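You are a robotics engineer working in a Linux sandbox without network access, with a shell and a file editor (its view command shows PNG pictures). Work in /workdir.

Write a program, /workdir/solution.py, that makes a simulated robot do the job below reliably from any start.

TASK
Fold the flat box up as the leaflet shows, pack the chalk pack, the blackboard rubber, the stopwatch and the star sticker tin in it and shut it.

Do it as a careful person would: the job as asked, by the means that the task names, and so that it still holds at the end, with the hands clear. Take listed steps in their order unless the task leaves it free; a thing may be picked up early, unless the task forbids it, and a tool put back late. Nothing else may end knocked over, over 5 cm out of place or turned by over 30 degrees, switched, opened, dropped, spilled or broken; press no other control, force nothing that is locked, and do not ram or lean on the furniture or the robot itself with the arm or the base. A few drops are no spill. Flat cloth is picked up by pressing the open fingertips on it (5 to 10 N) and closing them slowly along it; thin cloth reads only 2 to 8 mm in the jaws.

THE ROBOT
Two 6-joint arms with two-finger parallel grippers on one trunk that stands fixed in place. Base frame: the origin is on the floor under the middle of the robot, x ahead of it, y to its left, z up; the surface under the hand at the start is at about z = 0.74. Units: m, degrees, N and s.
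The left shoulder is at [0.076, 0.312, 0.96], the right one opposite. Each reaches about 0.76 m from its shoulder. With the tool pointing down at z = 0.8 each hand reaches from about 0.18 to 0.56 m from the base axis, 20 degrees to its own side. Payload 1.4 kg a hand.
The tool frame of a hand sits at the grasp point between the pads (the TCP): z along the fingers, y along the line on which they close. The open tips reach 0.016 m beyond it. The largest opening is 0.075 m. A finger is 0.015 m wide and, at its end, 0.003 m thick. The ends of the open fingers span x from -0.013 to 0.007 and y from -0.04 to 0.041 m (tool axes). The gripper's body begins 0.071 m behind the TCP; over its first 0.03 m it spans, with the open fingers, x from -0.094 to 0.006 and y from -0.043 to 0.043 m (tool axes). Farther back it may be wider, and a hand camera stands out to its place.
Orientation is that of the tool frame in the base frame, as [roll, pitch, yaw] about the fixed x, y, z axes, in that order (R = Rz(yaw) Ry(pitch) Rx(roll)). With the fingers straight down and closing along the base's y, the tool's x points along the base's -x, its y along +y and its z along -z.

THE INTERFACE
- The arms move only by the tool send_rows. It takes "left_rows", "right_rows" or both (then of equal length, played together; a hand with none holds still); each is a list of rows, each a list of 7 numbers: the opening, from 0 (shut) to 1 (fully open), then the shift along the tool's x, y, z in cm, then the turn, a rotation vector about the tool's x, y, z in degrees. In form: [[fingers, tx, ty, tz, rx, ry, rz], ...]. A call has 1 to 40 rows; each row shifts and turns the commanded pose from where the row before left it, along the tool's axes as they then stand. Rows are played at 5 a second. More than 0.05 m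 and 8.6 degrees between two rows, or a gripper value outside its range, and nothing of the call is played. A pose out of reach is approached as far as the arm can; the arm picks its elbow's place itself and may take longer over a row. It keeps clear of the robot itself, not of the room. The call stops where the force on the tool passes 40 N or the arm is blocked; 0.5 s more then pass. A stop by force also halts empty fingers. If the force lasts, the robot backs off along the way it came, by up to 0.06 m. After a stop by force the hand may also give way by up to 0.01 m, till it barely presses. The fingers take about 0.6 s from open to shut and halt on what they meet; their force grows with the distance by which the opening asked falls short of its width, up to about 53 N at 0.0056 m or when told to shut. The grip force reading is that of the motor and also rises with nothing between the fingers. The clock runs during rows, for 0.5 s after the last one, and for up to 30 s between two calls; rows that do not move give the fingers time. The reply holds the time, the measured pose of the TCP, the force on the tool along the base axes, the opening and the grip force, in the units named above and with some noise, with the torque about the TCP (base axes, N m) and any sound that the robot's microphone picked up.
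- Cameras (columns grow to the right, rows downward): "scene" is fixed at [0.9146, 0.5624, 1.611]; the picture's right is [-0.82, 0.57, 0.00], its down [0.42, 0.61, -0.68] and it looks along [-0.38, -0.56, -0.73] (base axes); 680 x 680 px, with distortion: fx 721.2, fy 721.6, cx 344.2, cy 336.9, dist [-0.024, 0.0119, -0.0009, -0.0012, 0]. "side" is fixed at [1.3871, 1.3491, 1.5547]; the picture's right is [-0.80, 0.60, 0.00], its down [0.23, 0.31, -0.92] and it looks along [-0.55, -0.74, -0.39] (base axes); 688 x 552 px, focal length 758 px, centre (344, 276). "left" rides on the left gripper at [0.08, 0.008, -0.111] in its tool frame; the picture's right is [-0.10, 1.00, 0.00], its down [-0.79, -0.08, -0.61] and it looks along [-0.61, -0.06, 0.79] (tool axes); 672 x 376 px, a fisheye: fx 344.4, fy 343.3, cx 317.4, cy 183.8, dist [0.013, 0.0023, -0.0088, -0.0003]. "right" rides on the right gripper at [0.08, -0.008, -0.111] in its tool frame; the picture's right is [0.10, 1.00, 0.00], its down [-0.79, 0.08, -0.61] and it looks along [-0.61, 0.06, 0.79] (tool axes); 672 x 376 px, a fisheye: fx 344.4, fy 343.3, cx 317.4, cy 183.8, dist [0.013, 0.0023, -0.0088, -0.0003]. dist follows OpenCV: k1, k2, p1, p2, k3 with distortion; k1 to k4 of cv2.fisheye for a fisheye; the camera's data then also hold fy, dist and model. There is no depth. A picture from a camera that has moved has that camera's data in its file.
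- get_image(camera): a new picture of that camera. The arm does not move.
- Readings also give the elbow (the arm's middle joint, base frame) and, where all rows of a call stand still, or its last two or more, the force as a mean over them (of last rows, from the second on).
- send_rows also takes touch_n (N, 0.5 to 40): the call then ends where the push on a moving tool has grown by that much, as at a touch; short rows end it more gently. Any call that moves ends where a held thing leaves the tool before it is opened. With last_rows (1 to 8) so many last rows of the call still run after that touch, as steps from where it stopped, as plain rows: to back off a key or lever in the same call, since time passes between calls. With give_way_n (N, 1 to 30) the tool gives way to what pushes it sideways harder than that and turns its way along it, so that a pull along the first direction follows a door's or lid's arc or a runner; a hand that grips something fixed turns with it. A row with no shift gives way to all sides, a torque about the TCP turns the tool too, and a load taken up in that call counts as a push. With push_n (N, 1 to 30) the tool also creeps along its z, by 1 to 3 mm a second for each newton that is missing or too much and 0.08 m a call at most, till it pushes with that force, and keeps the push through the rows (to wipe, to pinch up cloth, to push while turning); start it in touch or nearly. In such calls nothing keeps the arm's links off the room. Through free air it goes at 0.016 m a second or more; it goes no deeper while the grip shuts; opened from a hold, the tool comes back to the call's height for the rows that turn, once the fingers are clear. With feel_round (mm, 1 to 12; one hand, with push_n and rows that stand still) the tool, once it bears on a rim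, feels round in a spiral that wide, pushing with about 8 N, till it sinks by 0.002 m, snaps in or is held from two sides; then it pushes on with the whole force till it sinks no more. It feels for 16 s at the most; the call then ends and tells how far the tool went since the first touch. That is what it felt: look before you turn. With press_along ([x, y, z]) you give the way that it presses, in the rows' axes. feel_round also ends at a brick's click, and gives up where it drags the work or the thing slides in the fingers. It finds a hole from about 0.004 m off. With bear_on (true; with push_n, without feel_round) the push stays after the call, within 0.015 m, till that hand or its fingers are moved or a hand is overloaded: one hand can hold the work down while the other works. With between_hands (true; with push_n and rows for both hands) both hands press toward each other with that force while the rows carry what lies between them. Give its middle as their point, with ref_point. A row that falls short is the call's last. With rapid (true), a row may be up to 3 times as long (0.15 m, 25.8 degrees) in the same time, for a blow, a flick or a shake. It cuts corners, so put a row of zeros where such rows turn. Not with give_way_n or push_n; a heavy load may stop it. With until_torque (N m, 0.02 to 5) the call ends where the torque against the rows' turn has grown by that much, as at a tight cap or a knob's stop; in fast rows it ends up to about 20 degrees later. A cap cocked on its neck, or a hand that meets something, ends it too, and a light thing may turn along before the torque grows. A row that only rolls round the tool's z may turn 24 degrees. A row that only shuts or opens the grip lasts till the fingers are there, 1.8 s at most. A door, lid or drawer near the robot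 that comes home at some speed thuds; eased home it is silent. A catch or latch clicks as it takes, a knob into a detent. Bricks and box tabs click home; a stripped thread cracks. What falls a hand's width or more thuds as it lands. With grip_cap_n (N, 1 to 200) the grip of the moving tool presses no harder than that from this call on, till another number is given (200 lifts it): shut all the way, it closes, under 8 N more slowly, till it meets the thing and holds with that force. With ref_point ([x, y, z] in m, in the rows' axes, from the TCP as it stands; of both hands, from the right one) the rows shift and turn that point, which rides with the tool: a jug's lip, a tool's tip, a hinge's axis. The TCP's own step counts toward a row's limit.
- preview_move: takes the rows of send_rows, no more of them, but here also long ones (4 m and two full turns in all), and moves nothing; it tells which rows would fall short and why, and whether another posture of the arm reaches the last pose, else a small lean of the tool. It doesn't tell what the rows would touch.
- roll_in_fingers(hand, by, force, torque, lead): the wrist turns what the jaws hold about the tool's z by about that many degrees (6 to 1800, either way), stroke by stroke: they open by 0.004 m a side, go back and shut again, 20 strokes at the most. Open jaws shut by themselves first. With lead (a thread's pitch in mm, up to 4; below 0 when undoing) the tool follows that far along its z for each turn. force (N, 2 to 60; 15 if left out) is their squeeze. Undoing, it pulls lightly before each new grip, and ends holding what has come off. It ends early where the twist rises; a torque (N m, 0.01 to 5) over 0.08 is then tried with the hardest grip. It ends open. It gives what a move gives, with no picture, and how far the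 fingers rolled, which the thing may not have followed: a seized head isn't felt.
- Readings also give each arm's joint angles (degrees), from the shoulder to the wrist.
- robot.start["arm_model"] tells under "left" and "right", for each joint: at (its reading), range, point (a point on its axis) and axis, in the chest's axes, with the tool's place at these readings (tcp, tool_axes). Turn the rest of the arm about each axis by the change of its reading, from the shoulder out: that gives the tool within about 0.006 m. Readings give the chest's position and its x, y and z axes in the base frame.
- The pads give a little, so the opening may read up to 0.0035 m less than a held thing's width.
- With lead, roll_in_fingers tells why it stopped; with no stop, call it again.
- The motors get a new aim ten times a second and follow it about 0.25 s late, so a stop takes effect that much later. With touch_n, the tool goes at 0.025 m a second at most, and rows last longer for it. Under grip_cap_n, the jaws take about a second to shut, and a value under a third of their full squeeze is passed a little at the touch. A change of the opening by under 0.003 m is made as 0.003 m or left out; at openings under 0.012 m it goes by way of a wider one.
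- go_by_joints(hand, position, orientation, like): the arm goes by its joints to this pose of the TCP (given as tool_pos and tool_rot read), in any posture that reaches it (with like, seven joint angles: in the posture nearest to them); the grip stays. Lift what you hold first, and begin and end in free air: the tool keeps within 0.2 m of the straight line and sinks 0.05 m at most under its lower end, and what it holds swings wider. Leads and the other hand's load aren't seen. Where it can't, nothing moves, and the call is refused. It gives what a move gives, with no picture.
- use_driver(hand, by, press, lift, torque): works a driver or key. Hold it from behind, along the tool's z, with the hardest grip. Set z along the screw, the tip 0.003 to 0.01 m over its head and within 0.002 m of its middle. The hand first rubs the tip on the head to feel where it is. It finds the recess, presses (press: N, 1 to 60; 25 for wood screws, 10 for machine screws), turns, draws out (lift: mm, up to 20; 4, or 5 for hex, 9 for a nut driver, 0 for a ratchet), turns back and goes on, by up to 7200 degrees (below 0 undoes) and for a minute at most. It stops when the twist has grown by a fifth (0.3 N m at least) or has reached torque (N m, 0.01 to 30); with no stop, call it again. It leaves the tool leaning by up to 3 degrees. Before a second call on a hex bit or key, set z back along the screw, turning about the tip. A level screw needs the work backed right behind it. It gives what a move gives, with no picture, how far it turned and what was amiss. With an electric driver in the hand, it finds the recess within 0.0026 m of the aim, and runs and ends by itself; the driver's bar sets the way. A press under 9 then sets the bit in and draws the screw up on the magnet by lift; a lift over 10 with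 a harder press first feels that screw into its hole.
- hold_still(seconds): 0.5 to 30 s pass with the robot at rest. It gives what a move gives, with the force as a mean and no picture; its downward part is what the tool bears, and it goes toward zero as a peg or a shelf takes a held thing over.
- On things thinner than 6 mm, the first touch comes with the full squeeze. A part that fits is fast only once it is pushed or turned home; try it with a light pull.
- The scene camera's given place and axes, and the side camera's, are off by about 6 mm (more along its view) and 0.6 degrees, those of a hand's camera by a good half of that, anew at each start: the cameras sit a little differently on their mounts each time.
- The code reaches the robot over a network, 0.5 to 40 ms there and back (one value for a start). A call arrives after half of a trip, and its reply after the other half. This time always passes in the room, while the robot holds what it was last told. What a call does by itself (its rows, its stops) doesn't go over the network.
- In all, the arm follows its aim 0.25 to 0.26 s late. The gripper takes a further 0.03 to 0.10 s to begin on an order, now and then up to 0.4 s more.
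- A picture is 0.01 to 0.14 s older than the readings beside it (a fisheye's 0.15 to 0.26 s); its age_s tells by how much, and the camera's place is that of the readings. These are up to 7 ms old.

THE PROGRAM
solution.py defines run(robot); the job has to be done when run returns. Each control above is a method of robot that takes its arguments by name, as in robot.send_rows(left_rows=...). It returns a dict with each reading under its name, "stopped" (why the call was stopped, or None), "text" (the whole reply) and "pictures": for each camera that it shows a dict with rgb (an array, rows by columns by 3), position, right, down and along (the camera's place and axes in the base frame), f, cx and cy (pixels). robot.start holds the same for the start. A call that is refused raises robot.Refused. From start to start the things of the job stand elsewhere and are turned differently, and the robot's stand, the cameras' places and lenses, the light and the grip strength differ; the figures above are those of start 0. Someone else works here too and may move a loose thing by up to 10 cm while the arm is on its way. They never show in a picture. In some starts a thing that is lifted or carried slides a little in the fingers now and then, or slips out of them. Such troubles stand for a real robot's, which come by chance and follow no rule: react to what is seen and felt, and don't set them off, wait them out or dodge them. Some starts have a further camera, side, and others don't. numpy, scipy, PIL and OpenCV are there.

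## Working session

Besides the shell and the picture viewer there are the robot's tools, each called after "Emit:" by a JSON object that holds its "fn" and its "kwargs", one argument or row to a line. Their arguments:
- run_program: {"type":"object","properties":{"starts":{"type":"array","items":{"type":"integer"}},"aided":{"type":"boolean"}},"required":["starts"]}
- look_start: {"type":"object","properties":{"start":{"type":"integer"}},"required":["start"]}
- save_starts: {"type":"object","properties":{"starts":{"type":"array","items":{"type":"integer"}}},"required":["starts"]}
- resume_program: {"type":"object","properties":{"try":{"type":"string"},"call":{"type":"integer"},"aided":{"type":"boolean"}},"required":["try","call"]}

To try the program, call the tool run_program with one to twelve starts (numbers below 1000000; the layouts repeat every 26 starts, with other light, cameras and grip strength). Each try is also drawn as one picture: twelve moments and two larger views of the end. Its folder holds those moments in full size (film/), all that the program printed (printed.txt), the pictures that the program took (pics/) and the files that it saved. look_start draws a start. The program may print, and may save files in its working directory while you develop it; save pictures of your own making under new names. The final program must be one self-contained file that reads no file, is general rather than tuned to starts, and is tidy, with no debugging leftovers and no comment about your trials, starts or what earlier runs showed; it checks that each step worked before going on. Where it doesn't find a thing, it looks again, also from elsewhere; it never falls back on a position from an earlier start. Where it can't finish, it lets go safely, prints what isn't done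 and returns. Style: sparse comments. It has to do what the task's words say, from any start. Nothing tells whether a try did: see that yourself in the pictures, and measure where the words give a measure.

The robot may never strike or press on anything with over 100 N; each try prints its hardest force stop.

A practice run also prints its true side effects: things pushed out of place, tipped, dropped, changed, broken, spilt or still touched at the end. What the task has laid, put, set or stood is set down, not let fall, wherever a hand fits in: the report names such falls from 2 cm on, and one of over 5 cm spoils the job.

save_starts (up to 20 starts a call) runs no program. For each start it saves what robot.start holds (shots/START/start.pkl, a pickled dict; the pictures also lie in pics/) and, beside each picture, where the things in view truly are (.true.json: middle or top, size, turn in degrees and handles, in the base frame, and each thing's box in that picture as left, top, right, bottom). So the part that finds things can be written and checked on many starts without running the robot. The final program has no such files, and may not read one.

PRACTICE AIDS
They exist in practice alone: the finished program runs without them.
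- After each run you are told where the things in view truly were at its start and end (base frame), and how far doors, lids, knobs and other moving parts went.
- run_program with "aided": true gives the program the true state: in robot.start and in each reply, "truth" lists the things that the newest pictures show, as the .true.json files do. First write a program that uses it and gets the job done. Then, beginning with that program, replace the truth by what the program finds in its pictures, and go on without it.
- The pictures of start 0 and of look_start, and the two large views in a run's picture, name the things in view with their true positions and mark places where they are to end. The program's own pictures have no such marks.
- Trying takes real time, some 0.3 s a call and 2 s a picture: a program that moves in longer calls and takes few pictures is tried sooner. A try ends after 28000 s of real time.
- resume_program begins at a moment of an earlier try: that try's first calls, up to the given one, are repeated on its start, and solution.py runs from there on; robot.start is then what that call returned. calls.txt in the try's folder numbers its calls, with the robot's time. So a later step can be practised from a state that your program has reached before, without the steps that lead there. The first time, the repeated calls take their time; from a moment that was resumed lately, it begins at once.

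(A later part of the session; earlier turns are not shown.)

```bash
cd /workdir; cat core.py plan.py
```

```text
import copy
import heapq
import re
from collections import Counter
from contextlib import suppress
from itertools import product

import numpy as np
import cv2
from scipy import ndimage
from scipy.optimize import least_squares
from scipy.spatial.transform import Rotation

X, Y, Z = np.eye(3)
MM = 0.001


def turn(axis, degrees):
    return spin(np.asarray(axis, float) * np.radians(degrees))


def spin(v):
    return cv2.Rodrigues(np.asarray(v, float))[0]


def unspin(R):
    return Rotation.from_matrix(R).as_rotvec()


def unit(v):
    return v / np.linalg.norm(v, axis=-1, keepdims=True)


def heading(degrees):
    return np.array([np.cos(np.radians(degrees)), np.sin(np.radians(degrees)), 0])


def wrap(degrees, period=360):
    return (degrees + period / 2) % period - period / 2


def attitude(camera, lean=0, toward=0):
    """Fingers down, camera side at one azimuth, then the wrist leaning toward another."""
    upright = np.column_stack([heading(camera), heading(camera - 90), -Z])
    return turn(heading(toward + 90), lean) @ upright


# ---------------------------------------------------------------- arm model

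LOW = np.radians([-148, -88, 2, -88, 2, -118])
HIGH = np.radians([173, 118, 175, 88, 178, 118])
UPPER, FORE, CRANK = 0.264, np.hypot(0.245, 0.06), np.arctan2(0.06, 0.245)
WRIST = np.array([0.044, 0, 0.1663])
STIFFNESS = np.array([80, 80, 80, 20, 12, 12.0])
BACKLASH = np.radians([0.2, 0.7, 0.5, 0.3, 0.35, 0.35])
TIP = np.array([0, 0, 0.0145])
SPAN = 0.075


def forward(side, q):
    """TCP, tool axes, and a point on and the axis of each joint; side is 1 for the left arm."""
    q = np.moveaxis(q, -1, 0)[..., None]
    out = X * np.cos(q[0]) - side * Y * np.sin(q[0])
    across = Y * np.cos(q[0]) + side * X * np.sin(q[0])

    def link(pitch):
        return out * np.cos(pitch) - Z * np.sin(pitch)

    base = 0 * out + [0.06, 0.3 * side, 0.96]
    shoulder = base + 0.02 * out
    elbow = shoulder + UPPER * link(q[1] - np.pi / 2)
    knuckle = elbow + FORE * link(q[1] + q[2] - np.pi / 2 - CRANK)
    pitch = q[1] + q[2] + q[3] - np.pi / 2
    ahead, under = link(pitch), link(pitch + np.pi / 2)
    wrist = knuckle + 0.074 * ahead
    z = ahead * np.sin(q[4]) - side * across * np.cos(q[4])
    y = across * np.sin(q[4]) + side * ahead * np.cos(q[4])
    c, s = np.cos(q[5]), -side * np.sin(q[5])
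    R = np.stack([c * under + s * y, c * y - s * under, z], -1)
    points = np.stack([base, shoulder, elbow, knuckle, wrist, wrist], -2)
    axes = np.stack([0 * out - side * Z, across, across, across, -side * under, -side * z], -2)
    return wrist + R @ WRIST, R, points, axes


def inverse(side, p, R):
    """Joint angles and the margin in degrees to the nearest limit, for any stack of poses."""
    d = p - R @ WRIST - [0.06, 0.3 * side, 0.96]
    azimuth = np.arctan2(d[..., 1], d[..., 0])
    out = np.stack([np.cos(azimuth), np.sin(azimuth), 0 * azimuth], -1)
    across = np.stack([-out[..., 1], out[..., 0], 0 * azimuth], -1)
    x, z = R[..., 0], R[..., 2]
    pitch = np.arctan2(-z[..., 2], (z * out).sum(-1))
    r = np.hypot(d[..., 0], d[..., 1]) - 0.02 - 0.074 * np.cos(pitch)
    h = d[..., 2] + 0.074 * np.sin(pitch)
    cosine = (r * r + h * h - UPPER ** 2 - FORE ** 2) / (2 * UPPER * FORE)
    bend = np.arccos(np.clip(cosine, -1, 1))
    lift = np.arctan2(r, h) - np.arctan2(FORE * np.sin(bend), UPPER + FORE * np.cos(bend))
    under = -out * np.sin(pitch)[..., None] - Z * np.cos(pitch)[..., None]
    roll = np.arctan2((np.cross(z, under) * x).sum(-1), (under * x).sum(-1))
    q = np.stack([-side * azimuth, lift, bend + CRANK, pitch + np.pi / 2 - lift - bend - CRANK,
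                  np.arccos(np.clip(-side * (z * across).sum(-1), -1, 1)), -side * roll], -1)
    margin = np.degrees(np.minimum(q - LOW, HIGH - q).min(-1))
    stretch = np.where(cosine < 1, np.degrees(bend) - 20, -20 - 200 * (cosine - 1))
    return q, np.minimum(margin, stretch)


def push_torques(side, q, point, force):
    _, _, points, axes = forward(side, q)
    return (np.cross(point[..., None, :] - points, force[..., None, :]) * axes).sum(-1)


def weight_torques(side, q):
    p, R, points, axes = forward(side, q)
    centres = np.concatenate([(points[..., 1:5, :] + points[..., 2:, :]) / 2, (p + R @ [-0.04, 0, -0.09])[..., None, :]], -2)
    levers = (np.cross(centres[..., None, :, :] - points[..., None, :], -Z) * axes[..., None, :]).sum(-1)
    return np.triu(levers, -1) @ (9.81 * np.array([1.3, 1.0, 0.45, 0.4, 0.8]))


class GiveUp(Exception):
    pass


    """A step was cut short, or things were not as it took them to be."""


class Short(Again):
    """The robot would not go all the way."""


class Aim:
    """Where the tool's point `at` is to be, with the opening and the force to push with."""

    def __init__(self, p, R, width=0.0, force=(0, 0, 0), at=TIP):
        self.p, self.R, self.width = np.array(p, float), R, width
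        self.force, self.at = np.array(force, float), np.array(at, float)

    @property
    def tcp(self):
        return self.p - self.R @ self.at

    def but(self, by=(0, 0, 0), **changes):
        fields = dict(vars(self), **changes)
        return Aim(**dict(fields, p=fields['p'] + np.asarray(by)))

    def toward(self, goal, step, degrees):
        start = self.tcp + self.R @ goal.at
        w = unspin(self.R.T @ goal.R)
        n = int(np.ceil(max(np.linalg.norm(goal.p - start) / step, np.degrees(np.linalg.norm(w)) / degrees,
                            np.linalg.norm(goal.force - self.force) / 6, 0.5)))
        return [Aim(start + (goal.p - start) * t, self.R @ spin(w * t), self.width + (goal.width - self.width) * t,
                    self.force + (goal.force - self.force) * t, goal.at) for t in np.arange(1, n + 1) / n]


def camera_pose(picture):
    return np.array(picture['position']), np.column_stack([picture[k] for k in ('right', 'down', 'along')])


class Arm:
    def __init__(self, bot, name):
        self.bot, self.name = bot, name
        self.side = 1 if name == 'left' else -1
        self.busy = False
        self.errors = np.zeros(18)  # joint offsets, the camera's shift and turn, the joints' sag per N m
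        self.adopt(self.width)
        picture = bot.reply.get('pictures', {}).get(name)
        if picture:
            (p, R), (position, axes) = self.read_pose(), camera_pose(picture)
            self.mount = R.T @ (position - p), R.T @ axes

    def read(self, key):
        return np.array(self.bot.reply[f'{self.name}_{key}'])

    @property
    def width(self):
        return float(self.read('grip_width'))

    def read_pose(self):
        return self.read('tool_pos'), Rotation.from_euler('xyz', self.read('tool_rot'), degrees=True).as_matrix()

    def joints(self):
        return inverse(self.side, *self.read_pose())[0]

    def offsets(self, q):
        return self.errors[:6] + self.errors[12:] * weight_torques(self.side, q)

    def pose(self):
        q = self.joints()
        return forward(self.side, q + self.offsets(q))[:2]

    def joints_of(self, camera):
        R = camera[1] @ self.mount[1].T
        return inverse(self.side, camera[0] - R @ self.mount[0], R)[0]

    def mounted(self, errors):
        return self.mount[0] + errors[6:9], spin(errors[9:12]) @ self.mount[1]

    def camera(self, q, errors):
        p, R = forward(self.side, q + errors[:6] + errors[12:] * weight_torques(self.side, q))[:2]
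        position, axes = self.mounted(errors)
        return p + R @ position, R @ axes

    def tip(self, at=TIP):
        p, R = self.pose()
        return p + R @ at

    def adopt(self, width):
        """Take the measured pose as the commanded one, as the robot does after a stop."""
        self.q, self.slack, self.bias = self.joints(), np.zeros(6), np.zeros(6)
        self.command = self.read_pose()
        self.aim = Aim(self.tip(), self.pose()[1], width)

    def motor_joints(self, q):
        return q - self.offsets(q - self.errors[:6])

    def command_for(self, aim):
        true = inverse(self.side, aim.tcp, aim.R)[0]
        q = self.motor_joints(true)
        self.slack = np.clip(self.slack + (q - self.q) / np.radians(0.25), -1, 1)
        self.q, self.aim = q, aim
        torques = push_torques(self.side, true, aim.p, aim.force)
        return forward(self.side, q + self.slack * BACKLASH + self.bias + torques / STIFFNESS)[:2]

    def trace(self, aims, step, degrees):
        path = [self.aim]
        for aim in aims:
            path += path[-1].toward(aim, step, degrees)
        return path[1:]

    def move(self, *aims, **options):
        self.bot.move({self: aims}, **options)

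    def follow(self, *aims, stride=2, most=8, **options):
        """Move in short calls, leaning against whatever holds the soft joints back, by up to `most` N."""
        cap = most * np.array([0.5, 0.5, 0.4, 0.25, 0.18, 0.06]) / STIFFNESS
        for i in range(0, len(aims), stride):
            self.move(*aims[i:i + stride], **options)
            self.bias = np.clip(self.bias + 0.7 * (self.q - self.joints()), -cap, cap)

    def relax(self):
        self.bias = np.zeros(6)


class Bot:
    def __init__(self, robot):
        self.robot, self.reply, self.clicks = robot, robot.start, 0
        self.left, self.right = Arm(self, 'left'), Arm(self, 'right')

    def call(self, control, **arguments):
        reply = getattr(self.robot, control)(**arguments)
        self.clicks += ' '.join(re.findall('heard.*', reply['text'])).count('click')
        if 'left_tool_pos' in reply:
            self.reply = reply
        return reply

    def wait(self, seconds):
        while seconds >= 0.5:
            self.call('hold_still', seconds=float(min(seconds, 30)))
            seconds -= 30

    def rows(self, paths):
        """Per row, each arm's numbers and the state that they leave it in."""
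        rows = []
        for i in range(max(map(len, paths.values()))):
            goals = {arm: arm.command_for(path[min(i, len(path) - 1)]) for arm, path in paths.items()}
            steps = {arm: (p - arm.command[0], unspin(arm.command[1].T @ R)) for arm, (p, R) in goals.items()}
            n = int(np.ceil(max(max(np.linalg.norm(d) / 0.048, np.linalg.norm(w) / 0.145, 1) for d, w in steps.values())))
            for _ in range(n):
                rows.append({})
                for arm, (d, w) in steps.items():
                    p, R = arm.command
                    grip = float(np.clip(arm.aim.width / SPAN, 0, 1))
                    arm.command = p + d / n, R @ spin(w / n)
                    rows[-1][arm] = [grip, *(100 * R.T @ d / n).tolist(), *np.degrees(w / n).tolist()], dict(vars(arm))
        return rows

    def move(self, aims, step=0.02, degrees=6, persist=0, **options):
        """Play the paths together, as far as they are in reach; `persist` times, go on after a stop."""
        def named(rows):
            return {f'{arm.name}_rows': [row[arm][0] for row in rows] for arm in aims}

        played = {arm: (None, dict(vars(arm))) for arm in aims}
        rows = self.rows({arm: arm.trace(path, step, degrees) for arm, path in aims.items()})
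        for i in range(0, len(rows), 40):
            part = rows[i:i + 40]
            text = self.call('preview_move', **named(part))['text']
            short = [int(n) for n in re.findall(r'fall short\D*(\d+)', text)]
            part = part[:max(min(short) - 1, 0)] if short else part
            if part:
                played = part[-1]
                stopped = self.call('send_rows', **named(part), **options)['stopped']
                if stopped:
                    goals = {arm: [arm.aim] for arm in (self.left, self.right) if arm.busy or arm in aims}
                    for arm in self.left, self.right:
                        arm.adopt((played[arm][1]['aim'] if arm in aims else arm.aim).width)
                    if persist:
                        return self.move(goals, step, degrees, persist - 1, **options)
                    raise Again(stopped)
            if short:
                for arm in aims:
                    vars(arm).update(played[arm][1])
                raise Short(text)


# ---------------------------------------------------------------- the box

TABLE = 0.74


def _panels():
    panels = {
        'base': (None, None, 0, (-101.5, 101.5, -86.5, 86.5)),
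        'front': ('base', -Y, 86.5, (-101.5, 101.5, -135.6, -86.5)),
        'top': ('front', -Y, 135.6, (-98.5, 98.5, -142.4, -135.6)),
        'inner': ('top', -Y, 142.4, (-98.5, 98.5, -190.5, -142.4)),
        'back': ('base', Y, 86.5, (-101.5, 101.5, 86.5, 136.1)),
        'lid': ('back', Y, 136.1, (-97.5, 97.5, 136.1, 298.5)),
        'tuck': ('lid', Y, 298.5, (-92, 92, 298.5, 338.5)),
    }
    for s, side in ((-1, 'left'), (1, 'right')):
        def span(a, b):
            return tuple(sorted((s * a, s * b)))
        panels[f'{side} side'] = ('base', s * X, 101.5, span(101.5, 150.8) + (-83.2, 83.2))
        panels[f'{side} front ear'] = (f'{side} side', -Y, 83.2, span(104.5, 150) + (-142, -83.2))
        panels[f'{side} back ear'] = (f'{side} side', Y, 83.2, span(104.5, 150) + (83.2, 138))
        panels[f'{side} wing'] = ('lid', s * X, 97.5, span(97.5, 137.8) + (150, 285))
    return panels


PANELS = _panels()  # parent, way out from the crease, the crease's distance, extent in the flat blank (mm)
MID = 1.4


class Box:
    """The blank's pose and its folds. Points are given in mm as they lie in the flat blank.

    The front wall's narrow top is taken to be folded as far as the inner wall.
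    """

    def __init__(self, origin, yaw, angles=None):
        self.origin, self.yaw = np.array(origin, float), yaw
        self.angles = dict(angles or dict.fromkeys(PANELS, 0.0))
        self.R = turn(Z, yaw)
        self.frames = {'base': (self.R, self.origin)}

    def folded(self, angles):
        return Box(self.origin, self.yaw, {**self.angles, **angles})

    def resting_on(self, name):
        """The box tipped over so that this panel lies where it lay in the flat blank."""
        R, t = self.frame(name)
        box = self.folded({})
        box.frames['base'] = self.R @ R.T @ self.R, self.origin + self.R @ R.T @ (self.origin - t)
        return box

    def frame(self, name):
        if name not in self.frames:
            parent, out, distance, _ = PANELS[name]
            R, t = self.frame(parent)
            crease = (out * distance + MID * Z) * MM
            fold = turn(np.cross(out, Z), self.angles['inner' if name == 'top' else name])
            self.frames[name] = R @ fold, t + R @ (crease - fold @ crease)
        return self.frames[name]

    def point(self, p, name='base'):
        R, t = self.frame(name)
        return t + np.asarray(p, float) @ R.T * MM

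    def local(self, p, name='base'):
        R, t = self.frame(name)
        return (p - t) @ R / MM

    def aim(self, p, R, width=0, force=(0, 0, 0), name='base', at=TIP):
        axes = self.frame(name)[0]
        return Aim(self.point(p, name), axes @ R, width * MM, axes @ np.asarray(force, float), at)

    def distance(self, points, skip=()):
        nearest = np.full(points.shape[:-1], 1e3)
        for name, (_, _, _, (x0, x1, y0, y1)) in PANELS.items():
            if name not in skip and self.frame(name)[0][2, 2] < 0.99:
                p = self.local(points, name)
                nearest = np.minimum(nearest, np.linalg.norm(p - np.clip(p, [x0, y0, 0], [x1, y1, 3]), axis=-1))
        return nearest * MM


# ---------------------------------------------------------------- room to move

FINGER_BALLS = np.array([[0, 2, 9, 5], [-14, 3, -3, 5], [0, 3, -5, 6], [-27, 5, -16, 7], [-6, 6, -20, 11], [-43, 8, -30, 10],
                         [-12, 12, -40, 14], [-38, 12, -46, 14], [-60, 11, -45, 12], [-76, 11, -58, 16],
                         [-90, 18, -59, 8], [-2, 19, -54, 9]]) * MM
HAND_BALLS = np.array([[-72, 22, -78, 25], [-72, -22, -78, 25], [-18, 22, -78, 25], [-18, -22, -78, 25], [-92, 31, -72, 10],
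                       [-92, -31, -72, 10], [-44, 0, -120, 33], [88, 0, -121, 18], [40, 0, -117, 12], [-44, 0, -166, 37]]) * MM
LINK_BALLS = {3: np.array([[83, 7, 63, 44], [53, 2, 60, 45], [7, -3, 3, 57], [80, -18, 77, 25]]) * MM,
              2: np.array([[-7, -7, -5, 62], [42, -42, 42, 51], [140, -7, 22, 36], [224, 1, 11, 54]]) * MM,
              1: np.array([[83, -15, -6, 58]]) * MM}
RADII = np.concatenate([FINGER_BALLS, FINGER_BALLS, HAND_BALLS, *LINK_BALLS.values()])[:, 3]
FINGERS, BEHIND_FINGERS, HAND = slice(0, 24), slice(24, None), slice(0, 34)
ABOVE_PADS = [*range(5, 12), *range(17, 34)]


def arm_balls(side, q, width):
    p, R, joints, axes = forward(side, q)
    finger = FINGER_BALLS[:, :3] + width[..., None, None] / 2 * Y
    hand = np.concatenate([finger, finger * [1, -1, 1], HAND_BALLS[:, :3] + 0 * p[..., None, :]], -2)
    balls, across = [p[..., None, :] + hand @ np.swapaxes(R, -1, -2)], axes[..., 1, :]
    for j, link in LINK_BALLS.items():
        along = unit(joints[..., j + 1, :] - joints[..., j, :])
        balls.append(joints[..., [j], :] + link[:, :3] @ np.stack([along, side * across, np.cross(along, across)], -2))
    return np.concatenate(balls, -2)


class Sweep:
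    """An arm at many aims, as balls. The robot guards itself by the commanded pose, so that one is kept too."""

    def __init__(self, arm, aims):
        p, tcp, R, width, force = (np.array([getattr(aim, name) for aim in aims])
                                   for name in ('p', 'tcp', 'R', 'width', 'force'))
        q, margin = inverse(arm.side, tcp, R)
        commanded = arm.motor_joints(q) + push_torques(arm.side, q, p, force) / STIFFNESS
        self.balls, self.commanded = arm_balls(arm.side, q, width), arm_balls(arm.side, commanded, width)
        x, y, z = np.moveaxis(self.commanded[:, :-3], -1, 0)
        beam = np.hypot(np.maximum(x - 0.164, 0), np.maximum(z - 0.852, 0))
        post = np.hypot(np.maximum(np.hypot(x - 0.063, np.abs(y) - 0.298) - 0.056, 0), np.maximum(z - 1.02, 0))
        body = (np.minimum(beam, post) - RADII[:-3]).min(-1) - 0.005
        table = (self.balls[..., 2] - RADII)[:, BEHIND_FINGERS].min(-1) - TABLE
        limits = np.degrees(np.minimum(commanded - LOW, HIGH - commanded).min(-1))
        joints = np.min([margin + 8, limits, 152 - np.degrees(commanded[:, 2])], 0) * 0.002
        self.room = np.min([body, table, joints], 0)

    def gap_to(self, other):
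        ours = self.commanded.astype(np.float32)
        own_squares, gap = (ours ** 2).sum(-1)[..., None], np.inf
        for theirs in other.commanded.astype(np.float32):
            squares = own_squares + (theirs ** 2).sum(-1) - 2 * ours @ theirs.T
            gap = np.minimum(gap, ((np.sqrt(np.abs(squares)) - RADII.astype(np.float32)).min(-1) - RADII).min(-1))
        return gap

    def gap_from(self, obstacle, part=HAND, **options):
        return (obstacle.distance(self.balls[:, part], **options) - RADII[part]).min(-1)


class Grown:
    def __init__(self, thing, by):
        self.thing, self.by = thing, by

    def distance(self, points):
        return self.thing.distance(points) - self.by


def joint_line(arm, start, goal):
    q0, q1 = (inverse(arm.side, aim.tcp, aim.R)[0] for aim in (start, goal))
    n = int(np.degrees(np.abs(q1 - q0) * [1.4, 1.4, 1.4, 1, 1, 1]).max() / 7) + 1
    p, R = forward(arm.side, q0 + (q1 - q0) * np.linspace(0, 1, n + 1)[:, None])[:2]
    return [Aim(*pose, goal.width, at=np.zeros(3)) for pose in zip(p, R)]


def parking(arm):
    base = np.array([0.06, 0.3 * arm.side, 0])
    turns = -arm.side * np.array([-25, 5, 35, 60])
    return [Aim(base + reach * heading(a) + 0.93 * Z, attitude(a + 180, 20, a + 180), arm.aim.width)
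            for a, reach in zip(turns, (0.31, 0.31, 0.33, 0.38))]


def shortfall(room, tight_start, tight_end):
    """How far a path comes too near to things, allowing for ends that are meant to be near them."""
    need, ramp = np.full(len(room), 0.015), 0.003 * np.arange(len(room)) - 0.004
    if tight_start:
        need = np.minimum(need, room[0] + ramp)
    if tight_end:
        need = np.minimum(need, room[-1] + ramp[::-1])
    return max(0, (need - room).max())


def travel(bot, goals, obstacles, berth):
    """Take one or both hands to their goals through free air; the other one steps aside if it has to."""
    arms = bot.left, bot.right
    stops = [[arm.aim, goals.get(arm, arm.aim)] + parking(arm) for arm in arms]
    for arm, own in zip(arms, stops):
        own += [aim.but(Z * (0.93 - aim.p[2])) for aim in own[:2] if aim.p[2] < 0.9]
        if arm.busy:
            del own[1:]
    still = [[Sweep(arm, [aim]) for aim in own] for arm, own in zip(arms, stops)]
    lines = {}

    def cost(k, a, b, other):
        if (k, a, b) not in lines:
            line = joint_line(arms[k], stops[k][a], stops[k][b])
            sweep = Sweep(arms[k], line)
            room = np.min([sweep.room + 0.007 - berth / 2, sweep.balls[:, FINGERS, 2].min(-1) - TABLE - 0.02]
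                          + [sweep.gap_from(thing) for thing in obstacles], 0)
            lines[k, a, b] = line, sweep, room
        line, sweep, room = lines[k, a, b]
        gap = sweep.gap_to(still[1 - k][other]) - berth
        begins = a == 0 and (other == 0 or other == 1 and arms[1 - k] not in goals)
        ends = b == 1 and (other == 1 or other == 0 and arms[1 - k] not in goals)
        return 4 + len(line) + 1e4 * max(shortfall(room, a < 2, b < 2), shortfall(gap, begins, ends))

    queue, seen = [(0, (0, 0), [])], set()
    while queue:
        total, state, legs = heapq.heappop(queue)
        if all(at == 1 or arm not in goals for arm, at in zip(arms, state)):
            break
        if state not in seen:
            seen.add(state)
            for k in (0, 1):
                for b in range(1, len(stops[k])):
                    after = (b, state[1]) if k == 0 else (state[0], b)
                    if after not in seen:
                        heapq.heappush(queue, (total + cost(k, state[k], b, state[1 - k]), after, legs + [(k, state[k], b)]))
    if total > 220:
        raise Again('no free way for the arms')
    for k, a, b in legs:
        line = lines[k, a, b][0]
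        try:
            arms[k].move(*line[1:], step=0.045, degrees=8)
        except Short:
            reached = np.argmin([np.linalg.norm(aim.p - arms[k].aim.tcp) for aim in line])
            arms[k].move(*line[reached::-1][1:] or line[:1], step=0.045, degrees=8)
            raise
        arms[k].aim = stops[k][b].but(force=np.zeros(3))
```

```bash
cd /workdir; cat job.py lid.py
```

```text
# ---------------------------------------------------------------- choosing moves

HOVER = 0.06 * Z


def natural(arm, p, lean=0, twist=0):
    """The camera and the lean toward the arm's own base."""
    inward = np.degrees(np.arctan2(0.3 * arm.side - p[1], 0.06 - p[0]))
    return attitude(inward + twist, lean, inward)


def lean_of(aim):
    return np.degrees(np.arccos(np.clip(-aim.R[2, 2], -1, 1)))


def margins(arm, paths, obstacles=(), other=None):
    """The least room along each of some equally long paths."""
    sweep = Sweep(arm, [aim for path in paths for aim in path])
    room = np.min([sweep.room] + [sweep.gap_from(thing) for thing in obstacles], 0)
    if other:
        room = np.minimum(room, sweep.gap_to(other))
    return room.reshape(len(paths), -1).min(1)


def about(aim, p, axis, degrees):
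    Q = turn(axis, degrees)
    return aim.but(p=p + Q @ (aim.p - p), R=Q @ aim.R)


def carried(aim, old, new):
    Q = turn(Z, new.yaw - old.yaw)
    return aim.but(p=new.origin + Q @ (aim.p - old.origin), R=Q @ aim.R)


def between(old, new, share):
    return Box(old.origin + (new.origin - old.origin) * share, old.yaw + wrap(new.yaw - old.yaw) * share, old.angles)


def slack(aim):
    return aim.but(force=np.zeros(3))


def backed(aim, distance, **changes):
    return slack(aim).but(-distance * aim.R[:, 2], **changes)


def widths(aim, *mm):
    return [aim.but(width=w * MM) for w in mm]


# ---------------------------------------------------------------- looking


class Station:
    """The robot with what it knows of the box, the table and the tray."""

    def __init__(self, robot):
        self.bot = Bot(robot)
        self.arms = self.left, self.right = self.bot.left, self.bot.right
        self.box = Box([0.4, -0.1, TABLE], -120)
        self.scene = View(robot.start['pictures']['scene'])
        self.lenses = {arm: View(robot.start['pictures'][arm.name]) for arm in self.arms}
        self.table = self.tray = None
        self.doubts, self.goes = {}, Counter()
        self.chance = np.random.default_rng(0)

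    def other(self, arm):
        return self.right if arm is self.left else self.left

    @property
    def around(self):
        return [thing for thing in (self.table, self.tray and Grown(self.tray, 0.012)) if thing]

    def go(self, goals, *more):
        obstacles = [self.box, *self.around, *more]
        try:
            travel(self.bot, goals, obstacles, 0)
        except Short as reason:
            self.note(reason)
            travel(self.bot, goals, obstacles, 0.03)

    def note(self, *what):
        pass

    def scene_view(self):
        view = View(self.bot.call('get_image', camera='scene')['pictures']['scene'])
        view.pose = self.scene.pose
        return view

    def hand_view(self, arm):
        self.bot.wait(0.5)
        view = View(self.bot.call('get_image', camera=arm.name)['pictures'][arm.name])
        view.joints = arm.joints_of(view.pose)
        view.pose = arm.camera(view.joints, arm.errors)
        return view

    def in_sight(self, arm, aims, points):
        """How many of the points the hand's camera has in its picture, clear of the fingers, at each aim."""
        lens, counts = self.lenses[arm], []
        for aim in aims:
            pose = aim.tcp + aim.R @ arm.mount[0], aim.R @ arm.mount[1]
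            u, v = (lens.project(points, pose) / lens.rgb.shape[1::-1]).T
            near = np.linalg.norm(points - pose[0], axis=1) < 0.45
            counts.append((near & (np.abs(u - 0.5) < 0.47) & (v > 0.03) & (v < 0.7)).sum())
        return np.array(counts)

    def viewpoints(self, arm, points):
        """Poses from which the hand's camera shows a good part of the points, the best first."""
        aims = []
        for _ in range(700):
            p = np.r_[points.mean(0)[:2] + self.chance.uniform(-0.22, 0.22, 2), TABLE + self.chance.uniform(0.08, 0.19)]
            aims.append(Aim(p, attitude(*self.chance.uniform(0, [360, 35, 360])), arm.aim.width))
        free = margins(arm, [[aim] for aim in aims], [Grown(thing, 0.015) for thing in [self.box, *self.around]]) > 0.022
        aims = [aim for aim, ok in zip(aims, free) if ok]
        counts = self.in_sight(arm, aims, points)
        return [aims[i] for i in np.argsort(-counts) if counts[i] > 0.45 * counts.max()]

    def stand_aside(self, points, arms=None):
        """Park the arms where they hide least of the points from the scene camera."""
        eye, goals = self.scene.pose[0], {}
        for arm in arms or self.arms:
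            places = parking(arm)[:3]
            balls = Sweep(arm, places).balls
            shadows = eye + (balls - eye) * ((eye[2] - TABLE) / (eye[2] - balls[..., 2:]))
            hidden = (np.linalg.norm(shadows[:, :, None] - points, axis=-1).min(1) < 0.07).mean(1)
            goals[arm] = places[np.argmin(hidden + [0.04, 0, 0.06])]
        self.go(goals)

    def edge_points(self, names=NAMES):
        R, t = panel_frames(self.box)
        return (np.einsum('nij,nj->ni', R[OWNER], SPOTS * MM) + t[OWNER])[belongs(names)]

    def find_blank(self):
        """Look for the flat blank with the scene camera, and with the hands' if that fails."""
        views = [self.scene]
        for attempt in range(5):
            if attempt:
                arm = self.arms[attempt % 2]
                self.go({arm: parking(arm)[1 + attempt // 2].but(R=natural(arm, parking(arm)[1 + attempt // 2].p))})
                views.append(self.hand_view(arm))
            else:
                self.stand_aside(self.edge_points())
                views.append(self.scene_view())
            box = search(views[-1], Box([0.4, 0, TABLE], 0), 0.36, range(0, 360, 2))[1]
            pose = views[-1].pose
            good, views[-1].pose = Fix(views[-1], box).good, pose
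            if good:
                self.box, self.tray = box, TRAY.at((0.5, 0.1, TABLE), 0).found(views, 0.55)[0]
                self.table = Table(views, box, self.tray)
                return views
        raise GiveUp('the flat box is nowhere to be seen')

    def tour(self, arm, count=9):
        """Picture the flat blank from postures that differ as much as they can."""
        aims = self.viewpoints(arm, self.edge_points())
        joints = np.array([inverse(arm.side, aim.tcp, aim.R)[0] for aim in aims]) * [2, 1.5, 1.5, 1, 1.3, 0.6]
        chosen = [0] if aims else []
        while len(chosen) < min(count, len(aims)):
            chosen.append(np.linalg.norm(joints[:, None] - joints[chosen], axis=-1).min(1).argmax())
        fixes = []
        while chosen:
            nearest = min(chosen, key=lambda i: np.abs(inverse(arm.side, aims[i].tcp, aims[i].R)[0] - arm.q).max())
            chosen.remove(nearest)
            with suppress(Again):
                self.go({arm: aims[nearest].but(width=SPAN)})
                view = self.hand_view(arm)
                fixes.append((view.joints, Fix(view, self.box)))
        self.stand_aside(self.edge_points(), [arm])
        return fixes

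    def survey(self):
        """Find the blank, and use it to learn where the hands and the cameras really are."""
        given = self.scene.pose
        for _ in range(3):
            self.scene.pose = given
            views = self.find_blank()
            fixes = {arm: self.tour(arm) for arm in self.arms}
            scene = self.scene_view()
            now = search(scene, self.box, 0.12, range(-20, 21, 2))[1]
            before = search(views[1], self.box, 0.04, range(-4, 5, 2))[1]
            if np.linalg.norm(now.origin - before.origin) > 0.007 or min(sum(f.good for _, f in own) for own in fixes.values()) < 5:
                continue
            self.box = calibrate(self.box, Fix(scene, now), fixes)
            for arm, own in fixes.items():
                arm.aim = Aim(arm.tip(), arm.pose()[1], SPAN)
                for q, fix in own:
                    fix.view.pose = arm.camera(q, arm.errors)
                    views.append(fix.view)
            Q = turn(Z, self.box.yaw - now.yaw)
            scene.pose = self.box.origin + Q @ (given[0] - now.origin), Q @ given[1]
            resect(scene, self.box, SCENE_DOUBT, (8, 5, 3, 3))
            views[0].pose = views[1].pose = scene.pose
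            self.scene, self.tray = scene, self.tray.found(views + [scene], 0.15)[0]
            self.table = Table(views + [scene], self.box, self.tray)
            return
        raise GiveUp('the cameras could not be squared with the flat box')

    def glance(self):
        return [self.scene_view()] + [self.hand_view(arm) for arm in self.arms
                                      if self.in_sight(arm, [arm.aim], self.edge_points())[0] > 20]

    def expect(self, folds):
        """Folds are about to change to some angle, give or take some degrees; the first one matters most."""
        self.box = self.box.folded({name: angle for name, (angle, _) in folds.items()})
        self.doubts = {name: doubt for name, (_, doubt) in folds.items() if doubt}

    def look(self):
        """Find the box and its doubtful folds anew, from elsewhere if need be."""
        doubts, views = self.doubts, self.glance()
        for attempt in range(6):
            box, share, spread = track(views, self.box, doubts)
            if share < 0.6 and attempt:
                moved = search(views[0], self.box, 0.14 * attempt, range(-30 * attempt, 30 * attempt + 1, 2))[1]
                box, share, spread = max((box, share, spread), track(views, moved, doubts), key=lambda fit: fit[1])
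            vague = [name for name in list(doubts)[:1] if spread[name] > max(3, doubts[name] / 8)]
            if share > 0.6 and spread['place'] < 2 and (not vague or attempt > 2):
                self.box, self.doubts = box, {}
                return
            if share > 0.6:
                self.box = Box(box.origin, box.yaw, self.box.angles)
            with suppress(Again):
                if attempt == 0:
                    self.stand_aside(self.edge_points())
                    views[0] = self.scene_view()
                else:
                    arm = self.arms[attempt % 2]
                    for aim in self.viewpoints(arm, self.edge_points(vague or NAMES))[:1]:
                        self.go({arm: aim})
                        views.append(self.hand_view(arm))
        raise GiveUp('the box is out of sight')

    def approach(self, goals):
        """Go to where a step begins, and make sure that the box has stayed where it was."""
        self.go(goals)
        arm = max(goals, key=lambda arm: self.in_sight(arm, [arm.aim], self.edge_points())[0])
        edges = Edges(self.hand_view(arm), self.box).match(4)
        if edges.found.sum() < 0.55 * edges.seen.sum() + 4:
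            before = self.box
            self.look()
            if np.abs(before.local(self.box.point((0, 100, 0))) - [0, 100, 0]).max() > 3 or abs(before.yaw - self.box.yaw) > 1.5:
                raise Again('the box has moved')
            self.go(goals)


# ---------------------------------------------------------------- back wall and lid

BACK_PLACE = (0.35, -0.125, -108)
FLAP_PLACES = {'left wing': (0.324, -0.121, -88), 'right wing': (0.35, -0.13, -128), 'tuck': (0.35, -0.13, -128)}
CREASING_PLACE = (0.335, -0.12, -95)
SHUTTING_PLACE = (0.355, -0.12, -96)
NEARLY_SHUT = 157


def swing(box):
    return box.angles['back'] + box.angles['lid']


def swung(box, angle, share=0.77):
    """The box with its lid at this angle from the table; the back wall takes a share of the change till it is upright."""
    back = min(90, box.angles['back'] + (angle - swing(box)) * share)
    return box.folded({'back': back, 'lid': angle - back})


def clear(arm, paths, stages, skip=()):
    """How far each path keeps the hand, its pads apart, from the box as it stands at each of its aims."""
    balls = Sweep(arm, [aim for path in paths for aim in path]).balls[:, ABOVE_PADS].reshape(len(paths), len(stages), -1, 3)
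    return np.min([(stage.distance(balls[:, i], skip) - RADII[ABOVE_PADS]).min(1) for i, stage in enumerate(stages)], 0)


def clamping(box, s, flip, out, first_lean, last_lean):
    """A fingertip on a wing as the lid swings over. The right hand is open, so that its other finger lands on the lid."""
    name = 'right wing' if s > 0 else 'left wing'
    shut = swung(box, NEARLY_SHUT).folded({name: 92})
    reach = shut.point((72, 182, 0), 'lid') - shut.point((114.5, 246, 0), name)

    def at(angle, wing, force=0, gap=0):
        stage = swung(box, angle).folded({name: wing})
        inward = stage.frame(name)[0][:, 2]
        z = box.R @ unit(np.r_[np.tan(np.radians([-s * out, np.interp(angle, [60, 140], [first_lean, last_lean])])), -1])
        tip = stage.point((s * 114.5, 246, s - 1.5 - gap), name) - box.R @ Y * np.interp(angle, [100, 150], [0, 0.005])
        drive = box.R @ [0, np.interp(angle, [60, 100], [0, -0.7]), np.interp(angle, [75, 100, 125, 150], [0, -2, -2, -2.5])]
        push = (inward * force + drive) * (force > 0)
        if s < 0:
            x = unit(np.cross(inward, z))
            x *= np.sign(x @ box.R @ Y) * flip
            return Aim(tip, np.column_stack([x, np.cross(z, x), z]), 0, push)
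        across, width = unit(unit(reach) + Z * np.interp(angle, [60, 120], [0.25, 0])), np.linalg.norm(reach)
        z = unit(z - (z @ across) * across)
        way = -np.sign(np.cross(across, z) @ box.R @ X)
        return Aim(tip, np.column_stack([np.cross(way * across, z), way * across, z]), width, push, (0.006, -way * width / 2, 0.0135))
    return at


class Lidder(Folder):
    def with_front_held(self, options, stages):
        return self.teamwork(options, lambda arm, worker, _: self.front_holder(arm, worker, stages))

    def raise_back(self):
        """Lift the box by its front to get a finger under the lid, and fold up the back wall with the lid."""
        box, angles = self.box, (10, 25, 40, 55, 70, 85, 100, 108, 115)

        def stage(angle):
            return box.folded({'back': min(angle, 90), 'lid': max(angle - 90, 0)})

        def plan(camera, y, toward, lean):
            R = box.R @ attitude(camera + toward, lean, toward)

            def at(where, share=1):
                x, z = np.interp(swing(where), [10, 80], [120, 105]), np.interp(swing(where), [10, 80], [-12, -5])
                force = share * np.interp(swing(where), [20, 80, 110], [1.5, 2, 3]) * where.frame('lid')[0][:, 2]
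                return Aim(where.point((x, y, z), 'lid'), R, 0, force)

            under = Aim(box.point((120, y, 7)), R)
            down = [at(box.folded({'back': back, 'lid': 13}), share) for back, share in ((90, 0.5), (70, 0.4), (50, 0), (35, 0))]
            return under.but(box.R @ X * 0.04), under, [at(stage(a)) for a in angles], down + [down[-1].but(box.R @ [0.05, 0, 0.04])]

        plans = [plan(*choice) for choice in product(range(0, 360, 90), (200, 240), (0, 25), (35, 45))]
        gaps = clear(self.right, [up for _, _, up, _ in plans], [stage(a) for a in angles])
        options = [(self.right, [parts[0], *parts[2][::2], parts[3][-1]], max(-gap, 0), parts) for parts, gap in zip(plans, gaps)]
        room, arm, (beside, under, up, down), grip = self.with_front_held(options, [stage(115)])
        yield room
        self.approach({self.left: backed(grip, 0.05), arm: beside.but(0.07 * Z)})
        take(self.left, grip)
        arm.move(beside)
        held = slack(self.left.aim)
        self.left.move(about(held, box.point((0, -86.5, 0)), box.R @ X, 8).but(0.03 * Z))
        arm.move(under)
        self.expect({'back': (40, 25), 'lid': (12, 10)})
        self.left.move(held, held.but(force=-12 * Z))
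        arm.move(*up)
        self.bot.wait(8)
        arm.move(*down)
        let_go(self.left)

    def fold_flap(self, name):
        """Take a wing or the tuck flap by its faces and bend it well over, swinging the lid where that makes room."""
        box, now, out = self.box, self.box.angles[name], PANELS[name][1]
        arm = self.left if 'left' in name else self.right
        if name == 'tuck':
            spots, along, slants, swings = [(-20, 318), (20, 318)], X, range(30, 106, 15), (-20, 0, 20)
        else:
            spots, along, slants, swings = [(117 * out[0], y) for y in (225, 250)], Y, (40, 55, 70, 90), (0, 20, 40)
        grips = []
        for spot, slant, flip in product(spots, slants, (1, -1)):
            z = -heading(slant)[:2] @ [along, out]
            grips.append(((*spot, MID), np.column_stack([np.cross(flip * Z, z), flip * Z, z])))
        options = []
        for top, change in product((136, 128, 119), swings):
            stages = [swung(box, swing(box) + change * t, 0.7).folded({name: now + (top - now) * t}) for t in np.linspace(0, 1, 6)]
            stages.append(box.folded({name: SET * top}))
            paths = [[stage.aim(*grip, name=name) for stage in stages] for grip in grips]
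            for grip, path, gap in zip(grips, paths, clear(arm, paths, stages, [name])):
                cost = 5e-5 * abs(change) + 4e-4 * (136 - top) + 2 * max(-0.001 - gap, 0)
                ends = [backed(path[i], 0.035, width=0.05) for i in (0, -1)]
                options.append((arm, path[::2] + path[5:6] + ends, cost, (grip, top, change)))
        room, _, (grip, top, change), hold = self.with_front_held(options, [swung(box, swing(box) + max(swings))])
        yield room

        def at(angle, share):
            return swung(box, swing(box) + change * share, 0.7).folded({name: angle}).aim(*grip, name=name)

        first = at(now, 0).but(width=0.05)
        self.approach({arm: backed(first, 0.035), self.other(arm): backed(hold, 0.05)})
        take(self.other(arm), hold, 6)
        self.expect({name: (now, 20), 'back': (box.angles['back'], 8), 'lid': (box.angles['lid'], 6)})
        take(arm, first)
        self.expect({name: (SET * top, 45), 'back': (box.angles['back'], 8), 'lid': (box.angles['lid'], 6)})
        arm.move(*[at(now + (top - now) * t, t) for t in np.linspace(0, 1, 16)])
        self.bot.wait(20)
        arm.move(*[at(top * (SET + (1 - SET) * t), t) for t in np.linspace(1, 0, 7)])
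        let_go(arm, 40, 0.035)
        let_go(self.other(arm))

    def crease_lid(self, top=131):
        """Push the lid well past upright and hold it there, so that it springs back less once it is shut."""
        box, start = self.box, swing(self.box)

        def plan(camera, x):
            def at(angle, force=0, gap=0):
                lean = np.interp(angle, [46, 90, 120], [25, 0, -5])
                along, inward = box.R @ rising(max(angle, 90 + lean), Y)[0], box.R @ rising(max(angle, 90 + lean), Y)[1]
                depth, off = np.interp(angle, [110, 170], [22, 55]), np.interp(angle, [90, 140], [5.5, 1]) + gap
                p = swung(box, angle, 1).point((x, 299, 0), 'lid') - (depth * along + off * inward) * MM
                return Aim(p, box.R @ attitude(camera, lean, -90), 0, force * inward)
            return at

        options = []
        for camera, x in product((0, 180), (35, 50, 70)):
            at = plan(camera, x)
            options.append((self.right, [at(start, 0, 15).but(0.04 * Z)] + [at(a) for a in np.linspace(start, top, 5)], 0, at))
        room, arm, at, hold = self.with_front_held(options, [swung(box, top - 6)])
        yield room
        self.approach({arm: at(start, 0, 15).but(0.04 * Z), self.left: backed(hold, 0.05)})
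        take(self.left, hold, 6)
        self.expect({'back': (46, 12), 'lid': (20, 10)})
        arm.move(at(start, 0, 15), *[at(a, 2) for a in np.linspace(start, top, 12)])
        self.bot.wait(25)
        self.goes['crease'] += 1
        arm.move(*[at(a, 1) for a in np.linspace(top, 80, 8)], at(70), at(65, 0, 10), at(65, 0, 10).but(0.05 * Z))
        let_go(self.left)

    def shut_lid(self):
        """Swing the lid over between two fingertips that press its wings in, then tuck its flap in and press it home."""
        box, start, plans, rooms = self.box, swing(self.box), {}, []
        wings = {arm: box.angles[f'{arm.name} wing'] for arm in self.arms}
        for arm in self.arms:
            choices = [c for c in product((1, -1), (20, 30), (0, 15, 30, 42), (0, 10, 20)) if c[3] <= c[2]]
            options = [clamping(box, -arm.side, *choice) for choice in choices]
            paths = [[at(start, wings[arm], 0, 30)] + [at(a, 92, 10) for a in np.linspace(start, NEARLY_SHUT, 6)] for at in options]
            room = margins(arm, paths, self.around)
            best = np.argmax(np.minimum(room, 0.02) - [5e-5 * sum(choice[1:]) for choice in choices])
            plans[arm] = options[best]
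            rooms.append(room[best])
        yield min(rooms)
        self.approach({arm: at(start, wings[arm]).but(box.R @ X * -arm.side * 0.035) for arm, at in plans.items()})
        angles = [a for a in (65, 72, 80, 90, 100, 110, 118, 126, 134, 142, 150, NEARLY_SHUT) if a > start]
        over = [(a, np.interp(a, [90, 120], [86, 93]), np.interp(a, [80, 120, 142, 158], [5, 8, 8, 6])) for a in angles]
        self.expect_lid_open()
        self.bot.move({arm: [at(start, wings[arm], 0, 6), at(start, wings[arm]), at(start, 80, 3), at(start, 86, 5),
                             *[at(*stage) for stage in over]] for arm, at in plans.items()}, step=0.04)
        self.left.busy = self.right.busy = True
        guess = swung(box, NEARLY_SHUT - 3).folded({'left wing': 92, 'right wing': 92, 'tuck': box.angles['tuck']})
        self.box, share, _ = track(self.glance(), Box(box.origin - box.R @ Y * 0.012, box.yaw, guess.angles), {'lid': 8, 'tuck': 10})
        self.note('nearly shut', share)
        try:
            self.tuck_in()
        finally:
            self.expect({'lid': (65, 35), 'back': (70, 25), 'tuck': (80, 15), 'left wing': (82, 12), 'right wing': (82, 12)})

    def expect_lid_open(self):
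        self.expect({'back': (55, 25), 'lid': (30, 25), **{name: (self.box.angles[name], 10) for name in FLAP_PLACES}})

    def tuck_in(self, x=-20):
        """The right hand holds the lid down while the left one, as a blade, guides the flap in behind the front wall."""
        left, right, box = self.left, self.right, self.box
        forward, start = -box.R @ Y, box.angles['lid']
        rear = np.array([0, -right.aim.at[1], TIP[2]])
        hold = Aim(right.tip(rear), right.aim.R, right.aim.width, -5 * Z, rear)
        right.move(hold.but(force=right.aim.force * [1, 1, 0] - 5 * Z))
        hold, away, left.busy = hold.but(R=turn(Z, 15) @ hold.R), slack(left.aim), False
        self.bot.move({right: [right.aim.but(force=-5 * Z), hold], left: [away, away.but(-0.025 * box.R @ X)]})

        def blade(R, y, z, force=0):
            return box.aim((x, y, z), R, 0, (0, force, 0))

        turns = [attitude(camera, lean, -90) for camera, lean in product((0, 180), (15, 10, 5, 0))]
        room = margins(left, [[blade(R, -103, 70), blade(R, -70, 70, 4), blade(R, -75, 56, 4)] for R in turns], [], Sweep(right, [hold]))
        R = turns[np.argmax(np.minimum(room, 0.015) - [0, 0.0015, 0.003, 0.0045] * 2)]
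        self.go({left: blade(R, -103, 70)})
        self.bot.move({left: [blade(R, -92, 70), blade(R, -82, 70, 2), blade(R, -71, 70, 4)],
                       right: [hold, hold.but(force=forward - 5 * Z), hold.but(force=2.5 * forward - 6 * Z)]})
        for lid, y, z in ((68, -72, 67), (75, -73, 61), (82, -75, 56)):
            down = hold.but(-0.042 * np.radians(lid - start) * Z, force=2.5 * forward - np.interp(lid - start, [0, 8], [6, 13]) * Z)
            self.bot.move({left: [blade(R, y, z, 4)], right: [down]})
        away = slack(left.aim)
        self.bot.move({left: [away, away.but(0.012 * forward + 0.005 * Z)], right: [down.but(force=-12 * Z)]})
        top = box.aim((x, -57, 53), attitude(180 * (R[0, 0] < 0)), 0, -15 * Z)
        left.move(away.but(0.012 * forward + 0.04 * Z), slack(top).but(0.04 * Z))
        bear(left, top)
        right.move(*lift_off(right))
        self.bot.wait(10)
        left.move(*lift_off(left))

    def lid_flaps(self):
        self.achieve('folding up the back wall', self.raise_back, lambda now: now['back'] + now['lid'] > 42, BACK_PLACE)
        for name, place in FLAP_PLACES.items():
            self.achieve(f'folding in the {name}', lambda: self.fold_flap(name), lambda now: now[name] > 63, place)

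    def close(self):
        self.achieve('creasing the lid', self.crease_lid, lambda now: self.goes['crease'], CREASING_PLACE)
        self.achieve('shutting the lid', self.shut_lid, lambda now: now['back'] + now['lid'] > 174, SHUTTING_PLACE)
```

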